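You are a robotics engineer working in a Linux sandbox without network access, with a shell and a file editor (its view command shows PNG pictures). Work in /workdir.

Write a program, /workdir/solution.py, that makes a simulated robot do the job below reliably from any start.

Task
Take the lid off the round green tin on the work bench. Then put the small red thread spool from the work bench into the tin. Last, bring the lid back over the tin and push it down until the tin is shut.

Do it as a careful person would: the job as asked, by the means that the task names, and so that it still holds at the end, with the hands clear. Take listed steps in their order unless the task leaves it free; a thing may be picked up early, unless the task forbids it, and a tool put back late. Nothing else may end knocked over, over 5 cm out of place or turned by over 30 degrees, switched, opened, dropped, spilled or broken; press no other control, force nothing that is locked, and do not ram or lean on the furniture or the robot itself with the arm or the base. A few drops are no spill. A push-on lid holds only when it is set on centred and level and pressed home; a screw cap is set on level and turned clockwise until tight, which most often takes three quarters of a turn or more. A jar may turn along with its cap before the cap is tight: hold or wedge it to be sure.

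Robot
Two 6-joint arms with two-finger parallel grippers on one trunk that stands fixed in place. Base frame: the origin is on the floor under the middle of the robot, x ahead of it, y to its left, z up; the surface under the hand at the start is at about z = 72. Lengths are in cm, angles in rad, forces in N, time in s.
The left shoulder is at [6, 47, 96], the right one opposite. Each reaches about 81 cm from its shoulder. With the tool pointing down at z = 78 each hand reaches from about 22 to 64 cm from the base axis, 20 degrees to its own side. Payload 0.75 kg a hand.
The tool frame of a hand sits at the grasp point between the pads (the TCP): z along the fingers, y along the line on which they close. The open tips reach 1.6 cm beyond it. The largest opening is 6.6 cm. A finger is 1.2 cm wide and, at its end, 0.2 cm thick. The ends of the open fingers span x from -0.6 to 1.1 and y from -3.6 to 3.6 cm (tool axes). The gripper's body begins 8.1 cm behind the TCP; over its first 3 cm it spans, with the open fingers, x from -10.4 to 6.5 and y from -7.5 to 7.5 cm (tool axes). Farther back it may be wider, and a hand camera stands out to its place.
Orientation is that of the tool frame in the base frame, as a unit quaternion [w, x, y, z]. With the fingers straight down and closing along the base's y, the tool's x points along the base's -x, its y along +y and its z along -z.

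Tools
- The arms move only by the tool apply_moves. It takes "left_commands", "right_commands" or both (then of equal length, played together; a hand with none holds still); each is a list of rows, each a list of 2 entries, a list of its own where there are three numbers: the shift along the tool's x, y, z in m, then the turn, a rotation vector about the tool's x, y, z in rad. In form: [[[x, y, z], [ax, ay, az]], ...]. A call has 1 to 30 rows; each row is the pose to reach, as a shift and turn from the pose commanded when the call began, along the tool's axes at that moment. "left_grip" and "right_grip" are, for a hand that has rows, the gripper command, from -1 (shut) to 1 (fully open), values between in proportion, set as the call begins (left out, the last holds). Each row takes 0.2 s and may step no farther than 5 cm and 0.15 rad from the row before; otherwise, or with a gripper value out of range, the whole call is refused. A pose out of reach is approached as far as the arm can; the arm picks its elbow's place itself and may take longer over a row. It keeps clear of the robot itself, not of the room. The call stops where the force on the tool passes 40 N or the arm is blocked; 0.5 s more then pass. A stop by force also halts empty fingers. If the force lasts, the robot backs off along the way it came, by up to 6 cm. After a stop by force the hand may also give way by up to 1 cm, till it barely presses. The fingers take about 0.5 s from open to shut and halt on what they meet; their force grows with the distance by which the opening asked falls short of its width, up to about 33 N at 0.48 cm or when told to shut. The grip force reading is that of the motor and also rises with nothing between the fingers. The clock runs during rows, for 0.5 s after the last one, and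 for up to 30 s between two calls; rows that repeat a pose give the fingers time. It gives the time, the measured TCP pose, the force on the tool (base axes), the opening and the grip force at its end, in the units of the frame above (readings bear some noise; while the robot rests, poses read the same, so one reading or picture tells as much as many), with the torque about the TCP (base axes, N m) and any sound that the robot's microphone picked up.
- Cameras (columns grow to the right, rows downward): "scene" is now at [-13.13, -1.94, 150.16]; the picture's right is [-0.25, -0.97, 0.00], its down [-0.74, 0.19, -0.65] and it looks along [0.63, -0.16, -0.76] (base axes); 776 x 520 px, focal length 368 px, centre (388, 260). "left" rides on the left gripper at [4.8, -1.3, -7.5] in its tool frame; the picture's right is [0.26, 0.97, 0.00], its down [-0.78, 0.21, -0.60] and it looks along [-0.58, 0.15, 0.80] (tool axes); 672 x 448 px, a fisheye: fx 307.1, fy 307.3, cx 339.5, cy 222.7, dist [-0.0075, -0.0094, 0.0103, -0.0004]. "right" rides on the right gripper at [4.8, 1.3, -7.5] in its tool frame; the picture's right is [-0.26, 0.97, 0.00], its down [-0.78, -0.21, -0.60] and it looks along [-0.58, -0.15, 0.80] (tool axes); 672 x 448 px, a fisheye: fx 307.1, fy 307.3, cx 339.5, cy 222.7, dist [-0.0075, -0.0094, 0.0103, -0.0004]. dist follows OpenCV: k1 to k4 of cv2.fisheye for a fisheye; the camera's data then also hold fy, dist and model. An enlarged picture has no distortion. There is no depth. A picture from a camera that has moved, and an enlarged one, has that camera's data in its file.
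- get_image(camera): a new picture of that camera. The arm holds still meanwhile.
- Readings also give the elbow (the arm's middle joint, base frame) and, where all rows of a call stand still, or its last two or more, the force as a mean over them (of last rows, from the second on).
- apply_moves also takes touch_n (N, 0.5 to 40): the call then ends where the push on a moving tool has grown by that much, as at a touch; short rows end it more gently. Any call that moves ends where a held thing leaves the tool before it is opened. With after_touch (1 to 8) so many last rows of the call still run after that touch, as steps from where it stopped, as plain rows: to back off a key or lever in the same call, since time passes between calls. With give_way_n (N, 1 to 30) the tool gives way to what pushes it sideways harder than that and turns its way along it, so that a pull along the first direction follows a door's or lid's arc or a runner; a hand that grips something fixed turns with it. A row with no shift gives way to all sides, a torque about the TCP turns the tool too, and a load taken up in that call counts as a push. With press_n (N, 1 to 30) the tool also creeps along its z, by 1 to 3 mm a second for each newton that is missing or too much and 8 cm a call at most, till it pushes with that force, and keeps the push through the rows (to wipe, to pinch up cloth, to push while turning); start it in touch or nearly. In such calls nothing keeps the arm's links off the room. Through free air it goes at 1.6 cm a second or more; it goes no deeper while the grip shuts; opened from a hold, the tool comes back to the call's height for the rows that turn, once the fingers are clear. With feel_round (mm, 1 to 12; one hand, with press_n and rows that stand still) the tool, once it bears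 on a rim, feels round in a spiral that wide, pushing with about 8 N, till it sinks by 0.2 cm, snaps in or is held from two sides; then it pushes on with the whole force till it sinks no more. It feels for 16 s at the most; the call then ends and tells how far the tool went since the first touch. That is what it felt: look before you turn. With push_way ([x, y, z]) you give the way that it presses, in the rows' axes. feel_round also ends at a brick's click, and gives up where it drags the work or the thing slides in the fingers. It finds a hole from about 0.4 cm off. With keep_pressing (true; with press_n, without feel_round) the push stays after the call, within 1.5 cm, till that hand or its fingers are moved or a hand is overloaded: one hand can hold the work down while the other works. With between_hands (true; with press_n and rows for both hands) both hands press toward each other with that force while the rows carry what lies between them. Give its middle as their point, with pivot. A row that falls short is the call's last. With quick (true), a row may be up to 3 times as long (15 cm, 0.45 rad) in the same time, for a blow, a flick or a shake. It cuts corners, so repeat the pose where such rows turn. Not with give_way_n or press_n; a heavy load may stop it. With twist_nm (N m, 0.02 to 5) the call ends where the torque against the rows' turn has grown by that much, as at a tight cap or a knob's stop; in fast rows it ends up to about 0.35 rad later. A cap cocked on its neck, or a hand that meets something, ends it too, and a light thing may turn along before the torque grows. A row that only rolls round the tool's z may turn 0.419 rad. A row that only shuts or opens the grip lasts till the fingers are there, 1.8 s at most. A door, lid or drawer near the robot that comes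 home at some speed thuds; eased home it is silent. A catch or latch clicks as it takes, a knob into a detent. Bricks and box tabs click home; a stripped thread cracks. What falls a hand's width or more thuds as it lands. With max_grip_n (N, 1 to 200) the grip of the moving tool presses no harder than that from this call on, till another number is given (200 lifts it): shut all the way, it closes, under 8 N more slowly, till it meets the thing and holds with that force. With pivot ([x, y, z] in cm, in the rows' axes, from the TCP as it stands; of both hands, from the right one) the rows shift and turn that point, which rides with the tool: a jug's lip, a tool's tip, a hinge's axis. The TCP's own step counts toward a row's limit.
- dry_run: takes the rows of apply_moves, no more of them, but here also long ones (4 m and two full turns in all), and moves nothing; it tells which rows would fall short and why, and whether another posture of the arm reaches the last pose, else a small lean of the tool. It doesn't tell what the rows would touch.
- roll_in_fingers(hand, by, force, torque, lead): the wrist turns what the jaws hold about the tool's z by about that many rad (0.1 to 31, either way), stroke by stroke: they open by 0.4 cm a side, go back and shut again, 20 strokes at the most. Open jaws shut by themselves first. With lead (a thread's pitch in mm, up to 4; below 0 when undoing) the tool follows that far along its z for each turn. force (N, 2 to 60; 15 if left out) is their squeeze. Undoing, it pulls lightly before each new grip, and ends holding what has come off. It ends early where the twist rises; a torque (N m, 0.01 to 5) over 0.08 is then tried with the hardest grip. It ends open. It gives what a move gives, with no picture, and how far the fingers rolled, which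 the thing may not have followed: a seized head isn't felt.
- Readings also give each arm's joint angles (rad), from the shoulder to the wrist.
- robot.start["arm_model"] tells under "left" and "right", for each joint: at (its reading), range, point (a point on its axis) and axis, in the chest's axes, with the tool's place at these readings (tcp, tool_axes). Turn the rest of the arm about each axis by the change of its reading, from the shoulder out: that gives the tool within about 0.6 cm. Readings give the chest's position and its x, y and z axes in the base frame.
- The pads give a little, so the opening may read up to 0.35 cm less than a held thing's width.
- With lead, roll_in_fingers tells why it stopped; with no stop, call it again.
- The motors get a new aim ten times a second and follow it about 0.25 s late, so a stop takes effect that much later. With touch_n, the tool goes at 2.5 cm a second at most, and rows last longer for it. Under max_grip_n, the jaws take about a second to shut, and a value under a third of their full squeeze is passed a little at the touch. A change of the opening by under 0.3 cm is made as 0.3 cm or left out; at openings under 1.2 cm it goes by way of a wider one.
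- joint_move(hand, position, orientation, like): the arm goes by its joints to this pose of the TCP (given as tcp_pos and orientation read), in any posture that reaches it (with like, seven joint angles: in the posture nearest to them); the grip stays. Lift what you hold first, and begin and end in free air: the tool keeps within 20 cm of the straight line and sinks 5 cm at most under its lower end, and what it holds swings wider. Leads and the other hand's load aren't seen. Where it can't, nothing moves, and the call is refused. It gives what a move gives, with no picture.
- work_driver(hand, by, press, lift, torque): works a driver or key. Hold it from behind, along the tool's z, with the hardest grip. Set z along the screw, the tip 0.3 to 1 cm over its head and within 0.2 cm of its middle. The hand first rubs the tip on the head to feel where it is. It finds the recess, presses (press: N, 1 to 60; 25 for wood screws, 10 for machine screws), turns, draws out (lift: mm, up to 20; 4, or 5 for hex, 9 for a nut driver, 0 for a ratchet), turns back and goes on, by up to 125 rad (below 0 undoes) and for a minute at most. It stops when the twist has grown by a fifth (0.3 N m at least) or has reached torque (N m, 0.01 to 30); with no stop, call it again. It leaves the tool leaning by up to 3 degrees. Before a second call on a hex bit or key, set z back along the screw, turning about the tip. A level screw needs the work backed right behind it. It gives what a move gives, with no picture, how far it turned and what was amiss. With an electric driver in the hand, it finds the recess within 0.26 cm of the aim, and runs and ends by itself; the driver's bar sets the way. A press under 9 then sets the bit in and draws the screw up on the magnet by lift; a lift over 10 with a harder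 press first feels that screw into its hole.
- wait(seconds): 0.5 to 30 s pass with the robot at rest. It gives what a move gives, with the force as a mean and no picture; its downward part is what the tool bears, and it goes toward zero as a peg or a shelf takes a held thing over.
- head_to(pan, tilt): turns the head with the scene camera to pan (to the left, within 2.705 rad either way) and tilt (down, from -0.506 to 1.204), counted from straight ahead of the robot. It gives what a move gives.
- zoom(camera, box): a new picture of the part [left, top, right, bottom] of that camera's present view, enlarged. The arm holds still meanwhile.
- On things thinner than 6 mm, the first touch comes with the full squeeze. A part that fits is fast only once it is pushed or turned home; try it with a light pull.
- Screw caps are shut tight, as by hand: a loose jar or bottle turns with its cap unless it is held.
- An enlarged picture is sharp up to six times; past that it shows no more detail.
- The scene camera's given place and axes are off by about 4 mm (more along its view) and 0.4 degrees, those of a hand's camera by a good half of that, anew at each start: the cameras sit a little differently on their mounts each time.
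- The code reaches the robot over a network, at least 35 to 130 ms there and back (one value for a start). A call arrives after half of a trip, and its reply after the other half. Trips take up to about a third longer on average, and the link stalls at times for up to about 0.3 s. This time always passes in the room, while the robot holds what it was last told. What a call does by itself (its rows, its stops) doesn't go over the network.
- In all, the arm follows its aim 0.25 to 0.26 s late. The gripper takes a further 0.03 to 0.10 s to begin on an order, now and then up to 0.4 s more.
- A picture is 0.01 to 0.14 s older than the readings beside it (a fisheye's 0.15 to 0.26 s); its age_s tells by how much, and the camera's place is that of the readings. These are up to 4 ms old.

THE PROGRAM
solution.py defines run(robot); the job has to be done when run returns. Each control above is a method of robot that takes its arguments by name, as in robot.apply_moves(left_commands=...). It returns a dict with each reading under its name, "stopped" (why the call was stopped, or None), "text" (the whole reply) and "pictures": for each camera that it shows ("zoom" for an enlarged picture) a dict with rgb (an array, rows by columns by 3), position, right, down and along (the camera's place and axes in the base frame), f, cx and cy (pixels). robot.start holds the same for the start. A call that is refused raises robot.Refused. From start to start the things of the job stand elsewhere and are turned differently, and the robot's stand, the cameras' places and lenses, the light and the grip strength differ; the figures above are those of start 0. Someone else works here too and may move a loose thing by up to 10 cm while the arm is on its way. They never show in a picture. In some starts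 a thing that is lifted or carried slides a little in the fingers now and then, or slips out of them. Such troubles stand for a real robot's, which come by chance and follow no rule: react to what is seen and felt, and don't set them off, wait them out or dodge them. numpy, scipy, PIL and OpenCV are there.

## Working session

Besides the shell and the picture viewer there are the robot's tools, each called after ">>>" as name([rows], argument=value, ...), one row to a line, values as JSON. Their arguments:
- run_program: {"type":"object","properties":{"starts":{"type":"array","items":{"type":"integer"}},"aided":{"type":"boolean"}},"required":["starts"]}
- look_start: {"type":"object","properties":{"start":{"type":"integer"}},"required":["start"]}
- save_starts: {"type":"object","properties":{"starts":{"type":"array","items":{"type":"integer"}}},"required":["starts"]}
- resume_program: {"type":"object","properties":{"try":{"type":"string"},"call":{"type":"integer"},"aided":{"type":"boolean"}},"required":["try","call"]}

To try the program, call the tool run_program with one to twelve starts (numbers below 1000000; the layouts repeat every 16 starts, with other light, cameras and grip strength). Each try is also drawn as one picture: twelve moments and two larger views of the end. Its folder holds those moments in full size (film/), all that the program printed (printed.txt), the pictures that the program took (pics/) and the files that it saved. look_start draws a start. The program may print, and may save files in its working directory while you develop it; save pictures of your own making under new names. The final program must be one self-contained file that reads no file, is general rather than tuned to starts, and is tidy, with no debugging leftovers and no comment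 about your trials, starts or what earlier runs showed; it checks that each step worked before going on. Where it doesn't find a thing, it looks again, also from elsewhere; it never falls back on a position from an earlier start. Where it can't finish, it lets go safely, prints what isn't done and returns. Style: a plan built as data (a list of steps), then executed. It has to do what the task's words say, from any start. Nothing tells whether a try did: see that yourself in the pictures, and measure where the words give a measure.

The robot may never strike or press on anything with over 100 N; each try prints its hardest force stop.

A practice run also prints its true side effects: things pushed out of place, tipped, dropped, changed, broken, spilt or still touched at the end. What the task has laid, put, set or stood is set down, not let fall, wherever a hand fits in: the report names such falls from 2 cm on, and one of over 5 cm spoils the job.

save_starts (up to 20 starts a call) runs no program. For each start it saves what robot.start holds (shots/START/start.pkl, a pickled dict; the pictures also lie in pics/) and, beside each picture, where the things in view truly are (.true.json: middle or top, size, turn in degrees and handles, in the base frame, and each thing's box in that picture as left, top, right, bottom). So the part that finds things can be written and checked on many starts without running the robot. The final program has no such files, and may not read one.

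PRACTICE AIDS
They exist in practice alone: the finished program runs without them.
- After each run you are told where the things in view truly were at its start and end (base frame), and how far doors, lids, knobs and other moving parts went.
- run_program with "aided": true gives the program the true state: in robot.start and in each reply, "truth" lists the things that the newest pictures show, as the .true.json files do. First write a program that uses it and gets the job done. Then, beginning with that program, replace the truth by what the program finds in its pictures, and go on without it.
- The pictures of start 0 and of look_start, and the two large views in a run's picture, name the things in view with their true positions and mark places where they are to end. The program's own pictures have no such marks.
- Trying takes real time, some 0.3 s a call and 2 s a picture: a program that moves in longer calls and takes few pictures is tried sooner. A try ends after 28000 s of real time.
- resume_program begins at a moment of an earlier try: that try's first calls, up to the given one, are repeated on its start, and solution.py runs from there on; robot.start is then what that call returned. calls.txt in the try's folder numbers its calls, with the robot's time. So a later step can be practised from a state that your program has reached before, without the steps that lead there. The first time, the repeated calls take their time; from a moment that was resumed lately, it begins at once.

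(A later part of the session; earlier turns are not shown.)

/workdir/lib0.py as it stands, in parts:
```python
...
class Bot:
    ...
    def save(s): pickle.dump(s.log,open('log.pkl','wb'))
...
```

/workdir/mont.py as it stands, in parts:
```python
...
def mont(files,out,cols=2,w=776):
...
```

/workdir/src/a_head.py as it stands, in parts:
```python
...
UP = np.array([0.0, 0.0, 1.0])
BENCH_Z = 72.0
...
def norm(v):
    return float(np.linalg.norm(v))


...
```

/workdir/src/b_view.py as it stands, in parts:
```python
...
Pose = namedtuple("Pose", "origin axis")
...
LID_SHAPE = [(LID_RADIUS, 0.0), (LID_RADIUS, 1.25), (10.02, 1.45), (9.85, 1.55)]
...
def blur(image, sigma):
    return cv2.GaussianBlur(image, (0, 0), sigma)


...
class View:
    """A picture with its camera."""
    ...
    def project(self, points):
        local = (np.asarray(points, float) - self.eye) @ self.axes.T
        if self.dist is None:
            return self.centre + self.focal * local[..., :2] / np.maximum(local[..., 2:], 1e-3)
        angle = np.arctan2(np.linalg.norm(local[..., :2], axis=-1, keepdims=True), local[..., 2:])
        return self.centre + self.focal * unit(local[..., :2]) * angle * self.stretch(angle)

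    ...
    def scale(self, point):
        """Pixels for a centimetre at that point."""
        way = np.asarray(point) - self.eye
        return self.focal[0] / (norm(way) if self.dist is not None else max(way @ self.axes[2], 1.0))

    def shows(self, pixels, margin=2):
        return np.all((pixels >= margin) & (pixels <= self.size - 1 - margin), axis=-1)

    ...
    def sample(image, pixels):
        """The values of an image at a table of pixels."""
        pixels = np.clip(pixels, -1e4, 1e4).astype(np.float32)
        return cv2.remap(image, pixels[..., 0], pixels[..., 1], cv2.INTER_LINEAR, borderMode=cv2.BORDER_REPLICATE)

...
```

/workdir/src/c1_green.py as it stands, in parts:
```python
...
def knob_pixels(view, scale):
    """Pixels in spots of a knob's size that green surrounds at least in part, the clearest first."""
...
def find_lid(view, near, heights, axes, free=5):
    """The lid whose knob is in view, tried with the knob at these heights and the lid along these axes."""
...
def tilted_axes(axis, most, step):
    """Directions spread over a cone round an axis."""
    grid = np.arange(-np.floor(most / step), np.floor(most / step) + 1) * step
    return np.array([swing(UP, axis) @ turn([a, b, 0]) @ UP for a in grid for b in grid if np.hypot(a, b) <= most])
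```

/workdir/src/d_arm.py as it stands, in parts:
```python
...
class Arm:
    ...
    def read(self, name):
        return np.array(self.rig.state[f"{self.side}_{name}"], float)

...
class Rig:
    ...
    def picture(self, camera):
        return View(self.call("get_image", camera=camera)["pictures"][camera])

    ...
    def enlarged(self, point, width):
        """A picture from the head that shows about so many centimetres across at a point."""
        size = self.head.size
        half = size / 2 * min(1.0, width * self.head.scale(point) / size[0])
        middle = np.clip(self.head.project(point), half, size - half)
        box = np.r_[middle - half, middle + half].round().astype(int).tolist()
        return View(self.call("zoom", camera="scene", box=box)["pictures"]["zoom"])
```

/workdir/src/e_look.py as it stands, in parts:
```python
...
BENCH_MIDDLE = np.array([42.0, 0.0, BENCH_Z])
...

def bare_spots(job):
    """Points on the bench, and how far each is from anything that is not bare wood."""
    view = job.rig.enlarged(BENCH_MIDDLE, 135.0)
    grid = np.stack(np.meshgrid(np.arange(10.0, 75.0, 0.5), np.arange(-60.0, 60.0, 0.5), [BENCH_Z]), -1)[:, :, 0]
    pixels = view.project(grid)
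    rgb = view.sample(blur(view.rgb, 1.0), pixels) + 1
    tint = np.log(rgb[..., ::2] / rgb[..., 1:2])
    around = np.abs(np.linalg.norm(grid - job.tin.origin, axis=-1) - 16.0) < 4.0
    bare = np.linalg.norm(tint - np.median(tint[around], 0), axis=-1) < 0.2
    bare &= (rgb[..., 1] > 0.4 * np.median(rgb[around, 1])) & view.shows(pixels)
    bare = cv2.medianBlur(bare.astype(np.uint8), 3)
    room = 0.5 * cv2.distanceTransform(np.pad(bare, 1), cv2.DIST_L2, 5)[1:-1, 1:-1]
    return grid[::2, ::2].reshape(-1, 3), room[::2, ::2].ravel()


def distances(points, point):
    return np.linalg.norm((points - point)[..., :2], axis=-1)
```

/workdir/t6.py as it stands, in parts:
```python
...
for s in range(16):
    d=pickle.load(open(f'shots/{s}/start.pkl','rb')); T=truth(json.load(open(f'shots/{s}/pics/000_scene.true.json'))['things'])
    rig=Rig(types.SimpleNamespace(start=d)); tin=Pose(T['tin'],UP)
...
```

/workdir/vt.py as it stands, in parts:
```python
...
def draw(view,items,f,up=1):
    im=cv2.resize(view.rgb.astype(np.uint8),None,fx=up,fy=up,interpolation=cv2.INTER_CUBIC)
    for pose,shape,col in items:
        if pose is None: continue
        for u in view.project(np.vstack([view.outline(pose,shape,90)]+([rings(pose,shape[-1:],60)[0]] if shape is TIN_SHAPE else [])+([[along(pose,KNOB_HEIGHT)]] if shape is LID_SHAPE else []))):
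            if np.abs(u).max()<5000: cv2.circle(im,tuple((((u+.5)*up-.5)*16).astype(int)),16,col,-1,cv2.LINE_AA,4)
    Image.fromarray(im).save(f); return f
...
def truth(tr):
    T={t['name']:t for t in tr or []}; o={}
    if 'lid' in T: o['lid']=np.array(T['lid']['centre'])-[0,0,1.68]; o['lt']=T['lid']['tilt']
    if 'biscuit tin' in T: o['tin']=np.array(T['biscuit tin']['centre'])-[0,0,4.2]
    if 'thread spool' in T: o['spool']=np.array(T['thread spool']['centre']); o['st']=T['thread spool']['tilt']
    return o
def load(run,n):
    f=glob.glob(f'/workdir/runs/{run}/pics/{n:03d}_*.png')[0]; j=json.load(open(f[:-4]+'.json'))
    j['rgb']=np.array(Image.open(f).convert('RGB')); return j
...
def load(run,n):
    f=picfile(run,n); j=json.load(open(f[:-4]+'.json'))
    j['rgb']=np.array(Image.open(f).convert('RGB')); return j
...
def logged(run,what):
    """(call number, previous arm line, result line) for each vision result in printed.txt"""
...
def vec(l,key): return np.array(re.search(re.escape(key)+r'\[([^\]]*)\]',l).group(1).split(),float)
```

```bash
cd /workdir && cat t10.py t8.py; cat mont.py; ls runs/011_start2 runs/011_start2/pics | head -80
```

```text
from vt import *
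import types
exec(open('src/e_look.py').read())
ims=[]
for run in sys.argv[1:]:
    zs=[int(l.split()[0]) for l in open(f'/workdir/runs/{run}/calls.txt') if 'zoom' in l]
    ps=[(n,load(run,n)) for n in zs[:12]]; fmin=min(p['f'] for n,p in ps)
    n,p=[(n,p) for n,p in ps if p['f']==fmin][-1]; v=View(p)
    T=vec(open(f'runs/{run}/printed.txt').read(),' T')
    job=types.SimpleNamespace(rig=types.SimpleNamespace(enlarged=lambda *a:v),tin=Pose(T,UP))
    spots,room=bare_spots(job); im=np.clip(v.rgb,0,255).astype(np.uint8).copy()
    for u,r in zip(v.project(spots),room):
        if 0<r<1.2 or 4.5<r<5.5 or r>12: cv2.circle(im,tuple(u.round().astype(int)),1,(255,0,255) if r<2 else (0,0,255) if r<6 else (0,200,0),-1)
    ims.append(im[60:460])
Image.fromarray(np.vstack([np.hstack(ims[i:i+2]) for i in range(0,len(ims),2)])).save('/tmp/m.png')
from vt import *
for run in sys.argv[1:]:
  for n,prev,res in logged(run,'_lid'):
    v=View(load(run,n)); T=vec(prev,' L'); t0=time.time()
    L=find_lid(v,T+[0,0,3.4],T[2]+3.4+np.arange(-1.5,1.6,0.75),tilted_axes(UP,0.15,0.07))
    loc=v.axes@(along(L.pose,KNOB_HEIGHT)-v.eye) if L.pose else None
    print(run,n,res.split()[3],'->',round(L.score,2),L.pose and (L.pose.origin-T,tilt(L.pose)),prev.split(' L[')[1].split('/')[1][:2],'cam',loc,L.pose and np.degrees(v.axes@L.pose.axis)[:2],'o',prev.split(' o ')[1][:4],round(time.time()-t0,1))
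import sys
from PIL import Image, ImageDraw
def mont(files,out,cols=2,w=776):
    ims=[Image.open(f).convert('RGB') for f in files]
    ims=[i.resize((w,int(i.height*w/i.width)),Image.LANCZOS) for i in ims]
    rows=[ims[i:i+cols] for i in range(0,len(ims),cols)]
    H=sum(max(i.height for i in r) for r in rows)
    im=Image.new('RGB',(w*cols,H)); y=0;k=0
    d=ImageDraw.Draw(im)
    for r in rows:
        for j,i in enumerate(r):
            im.paste(i,(j*w,y)); d.text((j*w+3,y+3),'/'.join(files[k].split('/')[-3:]),fill=(0,255,255));k+=1
        y+=max(i.height for i in r)
    im.save(out)
if __name__=='__main__':
    mont(sys.argv[4:],sys.argv[1],int(sys.argv[2]),int(sys.argv[3]))
runs/011_start2:
calls.txt
film
film.png
pics
printed.txt
solution.py

runs/011_start2/pics:
000_left.json
000_left.png
000_right.json
000_right.png
000_scene.json
000_scene.png
005_scene.json
005_scene.png
006_zoom.json
006_zoom.png
007_zoom.json
007_zoom.png
008_zoom.json
008_zoom.png
012_right.json
012_right.png
014_right.json
014_right.png
016_right.json
016_right.png
021_right.json
021_right.png
022_zoom.json
022_zoom.png
026_right.json
026_right.png
027_zoom.json
027_zoom.png
029_right.json
029_right.png
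040_zoom.json
040_zoom.png
041_zoom.json
041_zoom.png
043_zoom.json
043_zoom.png
044_zoom.json
044_zoom.png
048_left.json
048_left.png
050_left.json
050_left.png
052_left.json
052_left.png
059_left.json
059_left.png
061_left.json
061_left.png
072_zoom.json
072_zoom.png
073_zoom.json
073_zoom.png
074_zoom.json
074_zoom.png
078_right.json
078_right.png
080_right.json
080_right.png
082_right.json
082_right.png
087_right.json
087_right.png
091_right.json
091_right.png
093_right.json
093_right.png
094_zoom.json
094_zoom.png
110_zoom.json
110_zoom.png
111_zoom.json
```

```bash
cd /workdir && python3 t10.py 011_start1 011_start2 011_start3 011_start4 && cat shots/1/pics/*scene.true.json 2>/dev/null | head -c 3000; ls shots/1 shots/1/pics
```

```text
{"time_s": 0.0, "things": [{"name": "biscuit tin", "centre": [46.4, -10.2, 76.2], "size": [19.6, 19.6, 8.5], "yaw": -83.0, "tilt": 0, "foot_top_z": [72.0, 80.5], "box": [459, 221, 535, 271]}, {"name": "thread spool", "centre": [46.2, 10.1, 74.1], "size": [2.8, 2.8, 4.3], "yaw": 159.0, "tilt": 0, "foot_top_z": [72.0, 76.3], "box": [416, 210, 428, 228]}, {"name": "lid", "centre": [46.4, -10.2, 80.8], "size": [20.2, 20.2, 3.4], "yaw": -83.0, "tilt": 0, "foot_top_z": [79.1, 82.5], "handles": [[46.4, -10.2, 82.0]], "box": [463, 190, 547, 257]}]}shots/1:
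pics
start.pkl

shots/1/pics:
000_left.json
000_left.png
000_left.true.json
000_right.json
000_right.png
000_right.true.json
000_scene.json
000_scene.png
000_scene.true.json
```

View /tmp/m.png

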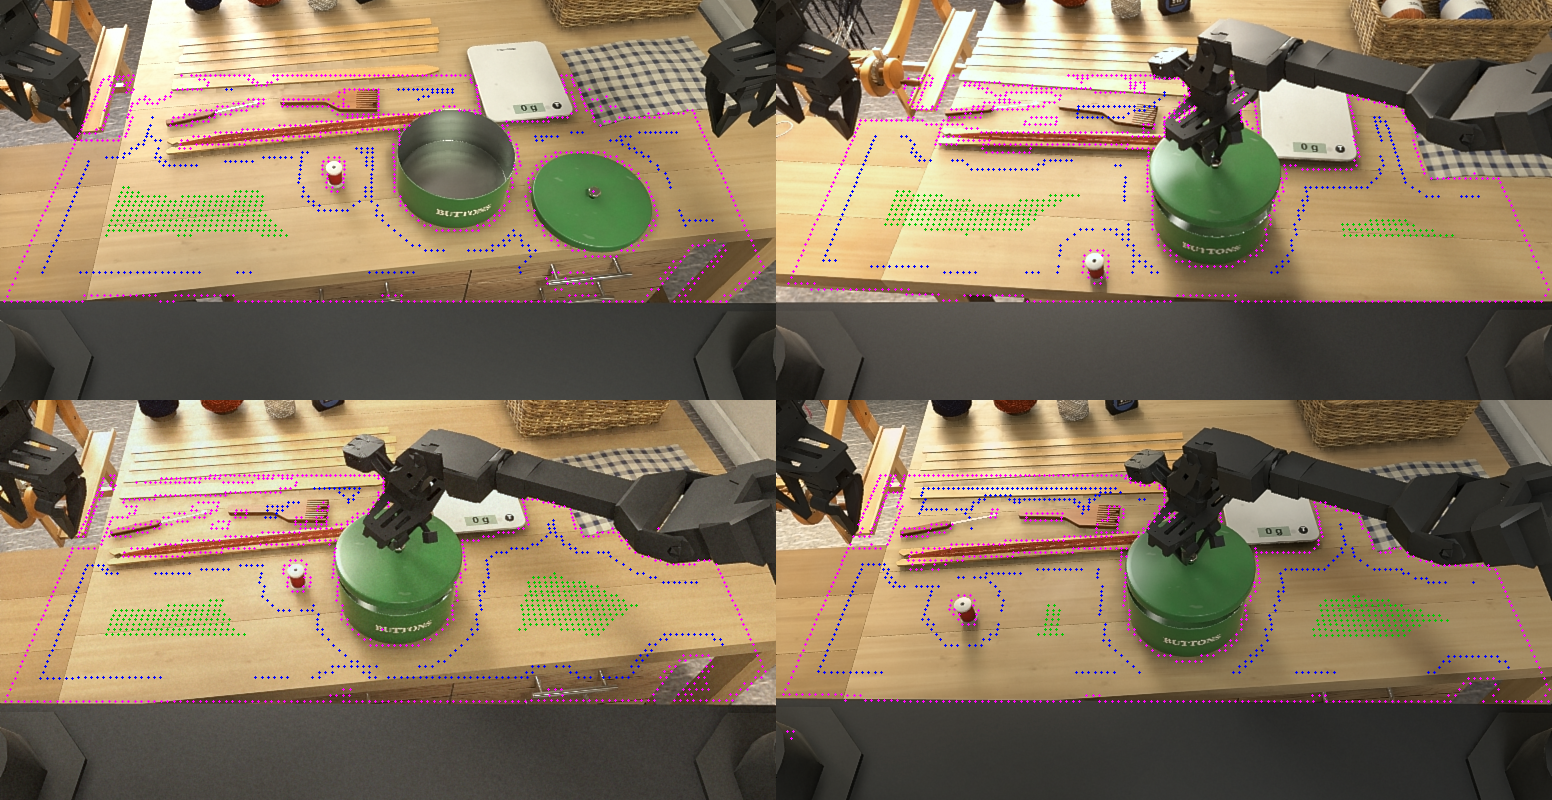

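```bash
cd /workdir && python3 - <<'E'
s=open('src/e_look.py').read()
a=s.index('def bare_spots(job):'); b=s.index('def distances(')
s=s[:a]+'''def beyond_front_edge(grid, shade, wood, tin):
    """The part of a map that lies beyond the bench's front edge, a straight line at which the wood gets darker."""
    both = np.roll(wood, 2, 1) & np.roll(wood, -2, 1)
    step = both * np.clip(np.roll(shade, -2, 1) - np.roll(shade, 2, 1), -0.1, 0.4)
    ahead, aside = np.moveaxis(grid - tin.origin, -1, 0)[:2]
    best, beyond = 6.0, np.ones_like(wood)
    for slant in np.arange(-0.35, 0.36, 0.01):
        depth = ahead - slant * aside
        sums, lines = np.histogram(depth, np.arange(-30.0, -9.0, 0.5), weights=step)
        if sums.max() > best:
            best, beyond = sums.max(), depth > lines[sums.argmax()] + 0.5
    return beyond


def bare_spots(job):
    """Points on the bench, and how far each is from anything that is not its bare top."""
    view = job.rig.enlarged(BENCH_MIDDLE, 135.0)
    grid = np.stack(np.meshgrid(np.arange(10.0, 75.0, 0.5), np.arange(-60.0, 60.0, 0.5), [BENCH_Z]), -1)[:, :, 0]
    pixels = view.project(grid)
    rgb = view.sample(blur(view.rgb, 1.0), pixels) + 1
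    tint, shade = np.log(rgb[..., ::2] / rgb[..., 1:2]), np.log(rgb[..., 1])
    around = np.abs(distances(grid, job.tin.origin) - 16.0) < 4.0
    wood = np.linalg.norm(tint - np.median(tint[around], 0), axis=-1) < 0.2
    wood &= (shade > np.median(shade[around]) - 0.9) & view.shows(pixels)
    bare = cv2.medianBlur((wood & beyond_front_edge(grid, shade, wood, job.tin)).astype(np.uint8), 3)
    room = 0.5 * cv2.distanceTransform(np.pad(bare, 1), cv2.DIST_L2, 5)[1:-1, 1:-1]
    return grid[::2, ::2].reshape(-1, 3), room[::2, ::2].ravel()


'''+s[b:]
open('src/e_look.py','w').write(s)
E
cat > t11.py <<'E'
from vt import *
import types
exec(open('src/e_look.py').read())
ims=[]
for s in map(int,sys.argv[1:]):
    st=pickle.load(open(f'shots/{s}/start.pkl','rb')); v=View(st['pictures']['scene'])
    T=truth(json.load(open(f'shots/{s}/pics/000_scene.true.json'))['things'])['tin']
    job=types.SimpleNamespace(rig=types.SimpleNamespace(enlarged=lambda *a:v),tin=Pose(T,UP))
    spots,room=bare_spots(job); im=np.clip(v.rgb,0,255).astype(np.uint8).copy()
    for u,r in zip(v.project(spots),room):
        if 0<r<1.2 or r>12: cv2.circle(im,tuple(u.round().astype(int)),0,(255,0,255) if r<2 else (0,0,255) if r<6 else (0,200,0),-1)
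    c=v.project(np.array([38,-3,72.])).astype(int); x0=np.clip(c[0]-250,0,276); y0=np.clip(c[1]-110,0,320)
    im=im[y0:y0+200,x0:x0+500].copy(); cv2.putText(im,str(s),(5,20),0,.6,(0,255,255),2); ims.append(im)
Image.fromarray(np.vstack([np.hstack(ims[i:i+3]) for i in range(0,len(ims),3)])).save('/tmp/m2.png')
E
python3 t11.py 0 1 2 3 4 5 6 7 8 9 10 11 12 13 14 15 17 19; python3 t10.py 011_start1 011_start2 011_start3 011_start4
```

```text
(no output)
```

View /tmp/m2.png

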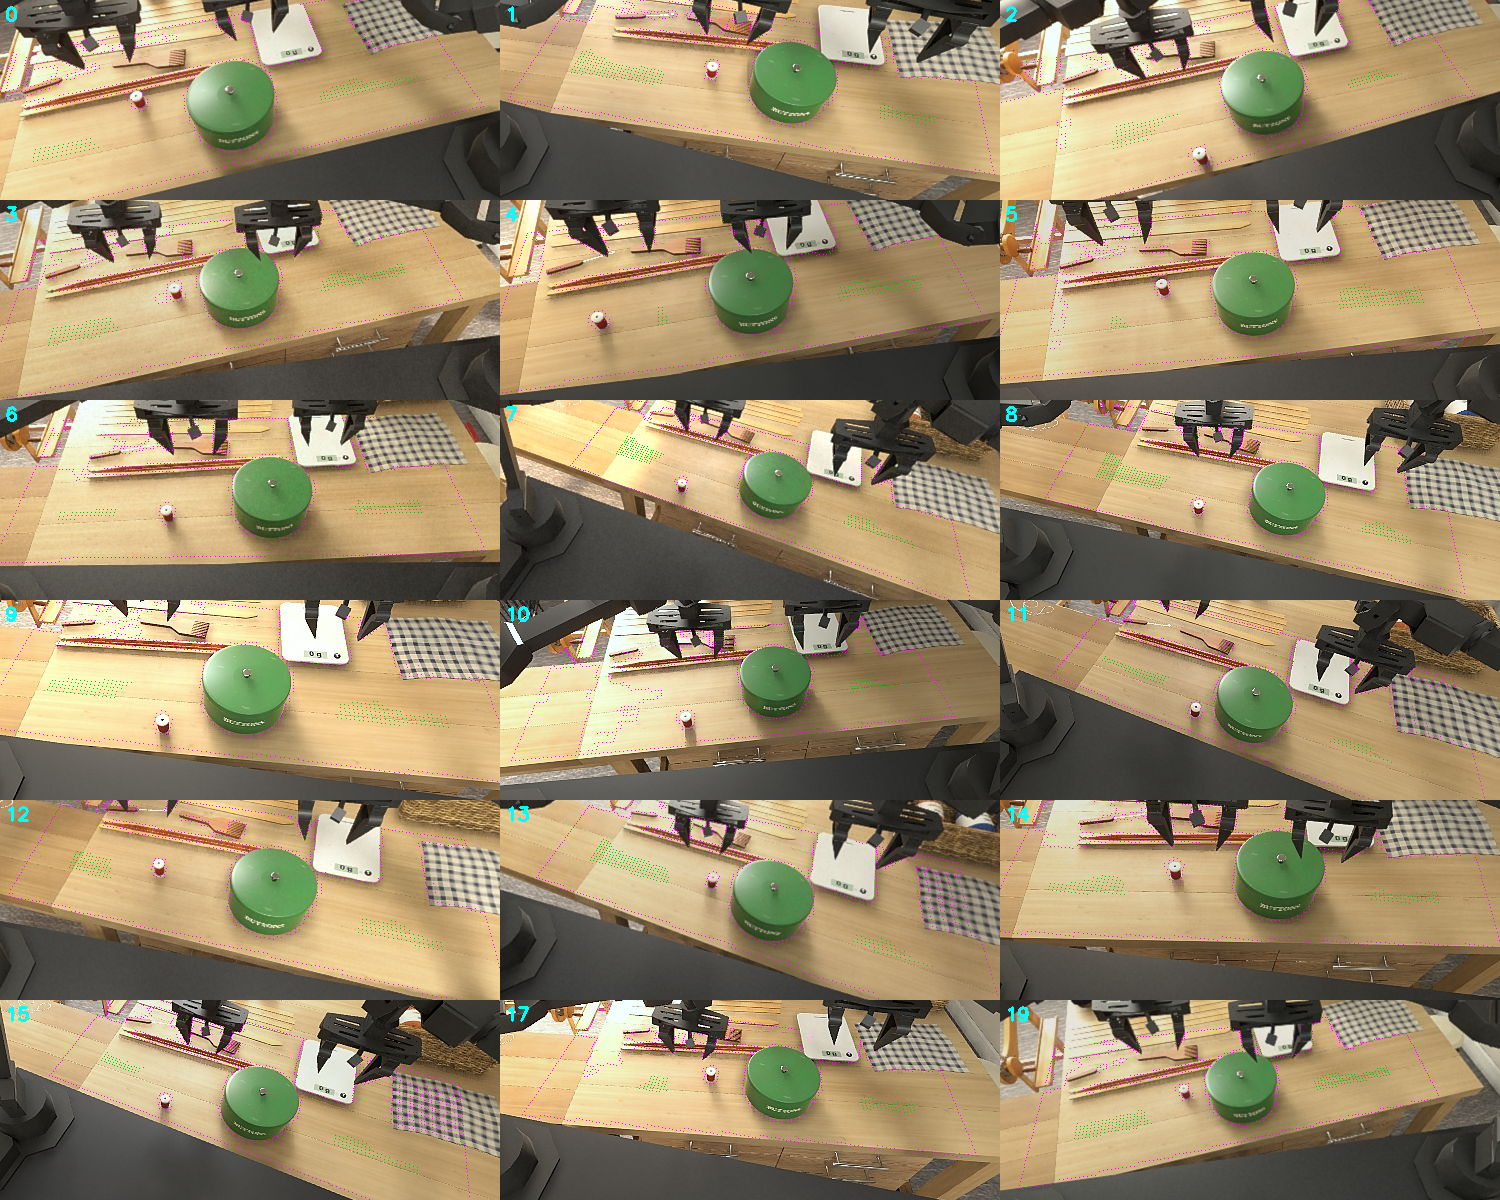

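```bash
cd /workdir && python3 t8.py 011_start1 011_start2 011_start3 011_start4 2>&1 | cut -c1-200
```

```text
011_start1 10 0.96 -> 0.96 (array([0.29, 0.6 , 0.07]), array([-0.04, -1.14])) 0  cam [ 1.62 -3.34 16.61] [-1.23 33.63] o 4.61 0.4
011_start1 12 0.87 -> 0.88 (array([ 0.41,  0.53, -0.1 ]), array([-0.07, -1.25])) 0  cam [-0.55 -2.88 11.27] [ 0.33 34.68] o 4.61 0.4
011_start1 14 0.85 -> 0.85 (array([ 0.22,  0.19, -0.18]), array([-0.94, -1.63])) 0  cam [-0.5  -2.18  9.41] [ 0.21 35.52] o 4.61 0.3
011_start1 17 0.78 -> 0.79 (array([0.26, 0.34, 0.19]), array([-0.61, -1.38])) 0  cam [-0.27 -1.    8.93] [-0.37 34.54] o 1.87 0.2
011_start1 21 0.8 -> 0.8 (array([0.36, 0.37, 0.09]), array([1.02, 0.21])) 1  cam [-0.24 -0.86  9.02] [-0.23 35.04] o 1.87 0.1
011_start1 24 0.77 -> 0.78 (array([0.32, 0.15, 0.12]), array([-1.84, -2.93])) 2  cam [-0.31 -1.04  8.91] [-0.52 34.29] o 1.87 0.2
011_start2 10 0.91 -> 0.92 (array([ 0.32, -0.3 ,  0.17]), array([-0.16,  2.11])) 0  cam [-0.4  -3.94 16.19] [ 1.38 33.94] o 4.6  0.3
011_start2 12 0.86 -> 0.86 (array([ 0.51, -0.35,  0.21]), array([-0.02,  2.15])) 0  cam [-0.46 -2.91 11.14] [ 0.29 34.  ] o 4.6  0.2
011_start2 14 0.81 -> 0.81 (array([ 0.4 , -0.36,  0.27]), array([-0.06,  1.9 ])) 0  cam [-0.1  -1.83  9.2 ] [ 0.07 33.37] o 4.6  0.2
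011_start2 18 0.88 -> 0.88 (array([ 0.49, -0.31,  0.29]), array([0.41, 2.01])) 0  cam [-0.06 -1.63  8.95] [-0.24 33.66] o 2.0  0.2
011_start2 22 0.85 -> 0.88 (array([ 0.33, -0.34,  0.3 ]), array([0.41, 2.78])) 1  cam [ 0.01 -1.77  8.86] [ 0.09 33.04] o 2.0  0.2
011_start2 25 0.7 -> 0.69 (array([ 0.32, -0.22,  0.25]), array([0.  , 1.25])) 1  cam [-0.05 -1.63  8.96] [-0.22 33.69] o 2.0  0.3
011_start2 64 0.99 -> 0.99 (array([ 0.06, -0.17,  0.05]), array([1.22, 1.83])) 0  cam [ 0.29 -4.67 16.24] [ 1.31 35.35] o 4.6  0.2
011_start2 66 0.87 -> 0.87 (array([ 0.3 , -0.11,  0.15]), array([1.71, 1.62])) 0  cam [-0.23 -2.6  11.5 ] [-0.39 34.44] o 4.6  0.2
011_start2 68 0.85 -> 0.85 (array([ 0.24, -0.1 ,  0.23]), array([0.87, 1.18])) 0  cam [-0.4  -1.59  9.31] [-0.16 33.46] o 4.6  0.2
011_start2 72 0.9 -> 0.89 (array([ 0.21, -0.12,  0.28]), array([0.84, 0.99])) 0  cam [-0.01 -1.5   9.22] [-0.41 33.01] o 1.94 0.3
011_start2 75 0.74 -> 0.73 (array([ 0.32, -0.14,  0.3 ]), array([1.64, 1.29])) 0  cam [ 0.02 -1.42  9.28] [-0.21 33.47] o 1.94 0.3
011_start2 77 0.87 -> 0.87 (array([ 0.35, -0.28,  0.33]), array([0.54, 3.64])) 2  cam [ 0.06 -1.5   9.23] [ 0.01 33.05] o 1.94 0.2
011_start2 96 0.92 -> 0.92 (array([ 0.31, -0.37,  0.18]), array([0.14, 2.1 ])) 0  cam [ 0.09 -4.26 16.14] [ 1.24 34.69] o 4.66 0.2
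011_start2 98 0.85 -> 0.85 (array([ 0.53, -0.33,  0.26]), array([0.35, 2.15])) 0  cam [-0.28 -3.01 11.29] [-0.28 34.55] o 4.66 0.2
011_start2 100 0.8 -> 0.8 (array([ 0.43, -0.3 ,  0.24]), array([-0.08,  1.96])) 0  cam [-0.18 -1.86  9.34] [ 0.44 34.03] o 4.66 0.2
011_start2 103 0.86 -> 0.87 (array([ 0.28, -0.29,  0.29]), array([-0.32,  1.53])) 0  cam [ 0.13 -1.25  9.18] [ 0.19 32.15] o 1.94 0.2
011_start2 106 0.86 -> 0.87 (array([ 0.34, -0.3 ,  0.25]), array([-0.31,  1.83])) 0  cam [ 0.14 -1.25  9.19] [ 0.26 32.16] o 1.94 0.3
011_start2 108 0.87 -> 0.87 (array([ 0.43, -0.24,  0.33]), array([0.63, 2.48])) 1  cam [ 0.12 -1.12  9.27] [ 0.14 32.82] o 1.94 0.2
011_start2 117 0.87 -> 0.86 (array([ 0.4 , -0.34,  0.3 ]), array([3.73, 4.85])) 4  cam [ 0.12 -1.1   9.27] [ 0.   34.49] o 1.94 0.2
011_start2 124 0.88 -> 0.87 (array([ 0.45, -0.22,  0.33]), array([0.61, 1.59])) 0  cam [ 0.1  -1.13  9.25] [-1.08 29.58] o 1.94 0.2
011_start3 10 0.84 -> 0.84 (array([-0.23, -0.55,  0.08]), array([0.98, 0.92])) 0  cam [-0.09 -4.19 15.91] [ 3.72 45.69] o 4.59 0.2
011_start3 12 0.81 -> 0.78 (array([ 0.11, -0.49,  0.11]), array([1.5 , 0.62])) 0  cam [-0.22 -2.24 11.5 ] [ 3.53 44.81] o 4.59 0.2
011_start3 14 0.79 -> 0.0 None 0  cam None None o 4.59 0.1
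011_start3 17 0.4 -> 0.79 (array([ 0.14, -0.59,  0.27]), array([1.24, 1.23])) 0  cam [-0.31 -1.52  8.94] [ 3.45 45.91] o 2.01 0.3
011_start3 21 0.8 -> 0.82 (array([ 0.05, -0.49,  0.3 ]), array([2.1 , 1.24])) 1  cam [-0.32 -1.56  8.9 ] [ 3.09 45.52] o 2.01 0.3
011_start3 24 0.0 -> 0.69 (array([ 0.1 , -0.38,  0.26]), array([-1.23, -1.74])) 4  cam [-0.25 -1.51  8.97] [ 3.42 45.8 ] o 2.01 0.2
011_start3 65 0.81 -> 0.81 (array([-0.01, -0.4 ,  0.09]), array([1.32, 0.41])) 0  cam [ 0.02 -4.59 16.84] [ 3.36 45.27] o 4.59 0.3
011_start3 67 0.78 -> 0.77 (array([-0.02, -0.5 ,  0.08]), array([1.34, 0.59])) 0  cam [-0.32 -2.97 11.38] [ 4.15 44.47] o 4.59 0.3
011_start3 69 0.78 -> 0.79 (array([ 0.09, -0.37,  0.17]), array([1.3 , 0.96])) 0  cam [-0.24 -1.44  9.54] [ 4.33 44.58] o 4.59 0.1
011_start3 73 0.84 -> 0.81 (array([-0.03, -0.52,  0.35]), array([1.26, 0.57])) 0  cam [-0.27 -1.66  9.01] [ 3.62 45.37] o 2.01 0.2
011_start3 76 0.0 -> 0.74 (array([-0.01, -0.41,  0.33]), array([1.7 , 0.72])) 0  cam [-0.27 -1.65  9.03] [ 3.61 45.29] o 2.01 0.2
011_start3 78 0.83 -> 0.74 (array([-0.09, -0.24,  0.33]), array([ 2.96, -2.76])) 5  cam [-0.06 -1.65  9.07] [ 4.59 45.57] o 2.01 0.2
011_start3 81 0.81 -> 0.81 (array([ 0.02, -0.64,  0.43]), array([-0.73, -1.16])) 3  cam [-0.32 -1.74  8.92] [ 3.35 44.91] o 2.01 0.4
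011_start3 90 0.82 -> 0.83 (array([ 0.08, -0.54,  0.27]), array([ 2.06, -1.78])) 2  cam [-0.36 -1.74  9.11] [ 1.68 45.94] o 2.01 0.3
011_start3 97 0.0 -> 0.84 (array([-0.05, -0.6 ,  0.25]), array([ 2.22, -0.63])) 2  cam [-0.3  -1.89  8.93] [ 6.08 46.04] o 2.01 0.3
011_start4 10 0.99 -> 0.99 (array([-0.33,  0.97,  0.14]), array([ 0.87, -1.96])) 0  cam [ 1.35 -3.53 16.1 ] [-1.24 37.52] o 4.6  0.3
011_start4 12 0.92 -> 0.9 (array([0.07, 0.97, 0.05]), array([ 1.09, -2.18])) 0  cam [-0.51 -2.76 11.32] [ 1.55 38.5 ] o 4.6  0.4
011_start4 14 0.88 -> 0.88 (array([0.09, 0.63, 0.07]), array([ 0.98, -2.1 ])) 0  cam [-0.45 -1.7   9.27] [ 1.4  39.32] o 4.6  0.4
011_start4 18 0.93 -> 0.95 (array([-0.01,  0.64,  0.25]), array([ 0.72, -1.92])) 0  cam [-0.05 -1.15  9.04] [ 1.32 38.53] o 1.87 0.4
011_start4 22 0.93 -> 0.92 (array([-0.09,  0.6 ,  0.15]), array([ 1.69, -0.71])) 1  cam [-0.03 -1.14  9.05] [ 1.43 38.6 ] o 1.87 0.4
011_start4 25 0.77 -> 0.77 (array([0.17, 0.54, 0.18]), array([-0.09, -3.47])) 2  cam [ 0.01 -1.14  9.06] [ 1.64 38.64] o 1.87 0.4
011_start4 64 0.96 -> 0.97 (array([ 0.18,  0.82, -0.05]), array([ 0.09, -1.61])) 0  cam [ 0.71 -4.65 16.81] [-0.03 37.91] o 4.6  0.3
011_start4 66 0.99 -> 0.99 (array([ 0.24,  0.53, -0.04]), array([-0.25, -1.65])) 0  cam [-0.39 -3.24 11.34] [ 1.24 38.05] o 4.6  0.4
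011_start4 68 0.99 -> 0.99 (array([ 0.23,  0.42, -0.01]), array([ 0.03, -1.37])) 0  cam [-0.3  -1.7   9.37] [ 1.89 38.34] o 4.6  0.4
011_start4 74 1.0 -> 1.0 (array([0.19, 0.4 , 0.11]), array([-0.5 , -1.66])) 0  cam [-0.15 -1.78  9.11] [ 2.09 38.08] o 1.99 0.4
011_start4 77 0.8 -> 0.8 (array([0.02, 0.44, 0.09]), array([-0.21, -1.07])) 1  cam [-0.19 -1.84  9.06] [ 1.93 37.75] o 1.99 0.4
011_start4 79 0.98 -> 0.98 (array([-0.06,  0.69,  0.13]), array([ 0.93, -1.33])) 1  cam [-0.16 -1.7   9.17] [ 2.08 38.4 ] o 1.99 0.4
011_start4 88 0.96 -> 0.98 (array([-0.15,  0.61,  0.13]), array([ 3.25, -0.2 ])) 3  cam [-0.16 -1.76  9.1 ] [ 1.39 39.84] o 1.99 0.4
011_start4 95 0.94 -> 0.97 (array([-0.31,  0.48,  0.17]), array([ 1.98, -1.75])) 2  cam [-0.15 -1.93  8.97] [ 1.12 37.82] o 1.99 0.4
```

```bash
cd /workdir && cat > t12.py <<'E'
from vt import *
run=sys.argv[1]; L={n:(p,r) for n,p,r in logged(run,'_lid')}; fs=[]
for n in map(int,sys.argv[2:]):
    v=View(load(run,n)); T=vec(L[n][0],' L'); k=T+[0,0,3.4]
    ks=knob_pixels(v,v.scale(k))
    F=find_lid(v,k,k[2]+np.arange(-1.5,1.6,0.75),tilted_axes(UP,0.15,0.07))
    print(n,np.array(ks),F.score)
    f=draw(v,[(F.pose,LID_SHAPE,(255,0,255))],f'/tmp/d{n}.png'); im=np.array(Image.open(f))
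    for u in ks: cv2.circle(im,tuple(u.round().astype(int)),4,(255,255,0),1)
    Image.fromarray(im).save(f); fs.append(f)
mont.mont(fs,'/tmp/m.png',2,672)
E
python3 t12.py 011_start3 14 17 24 76 97 78
```

```text
14 [[330.76 176.31]
 [448.64 204.76]
 [ 42.18   1.53]
 [578.7  155.99]
 [599.03   1.53]
 [273.86 160.05]] 0.0
17 [[268.23 143.24]
 [330.72 168.24]
 [ 43.25   1.58]
 [614.03   1.58]
 [139.07 247.4 ]
 [580.7  164.07]] 0.7931034482758621
24 [[321.36 167.7 ]
 [ 43.11   1.58]
 [603.77 113.71]
 [134.48 242.46]
 [612.08   1.58]
 [362.9  163.55]] 0.6904761904761905
76 [[323.68 166.75]
 [600.37 117.2 ]
 [ 42.86   1.56]
 [137.85 245.22]
 [369.11 154.36]
 [608.63   1.56]] 0.7411764705882353
97 [[271.29 140.5 ]
 [332.59 160.94]
 [ 42.41   1.54]
 [136.42 246.77]
 [602.34   1.54]
 [569.64 152.76]] 0.8352941176470589
78 [[339.29 164.31]
 [290.46 160.24]
 [ 42.23   1.53]
 [139.89 245.7 ]
 [607.87   1.53]
 [579.39 160.24]] 0.735632183908046
```

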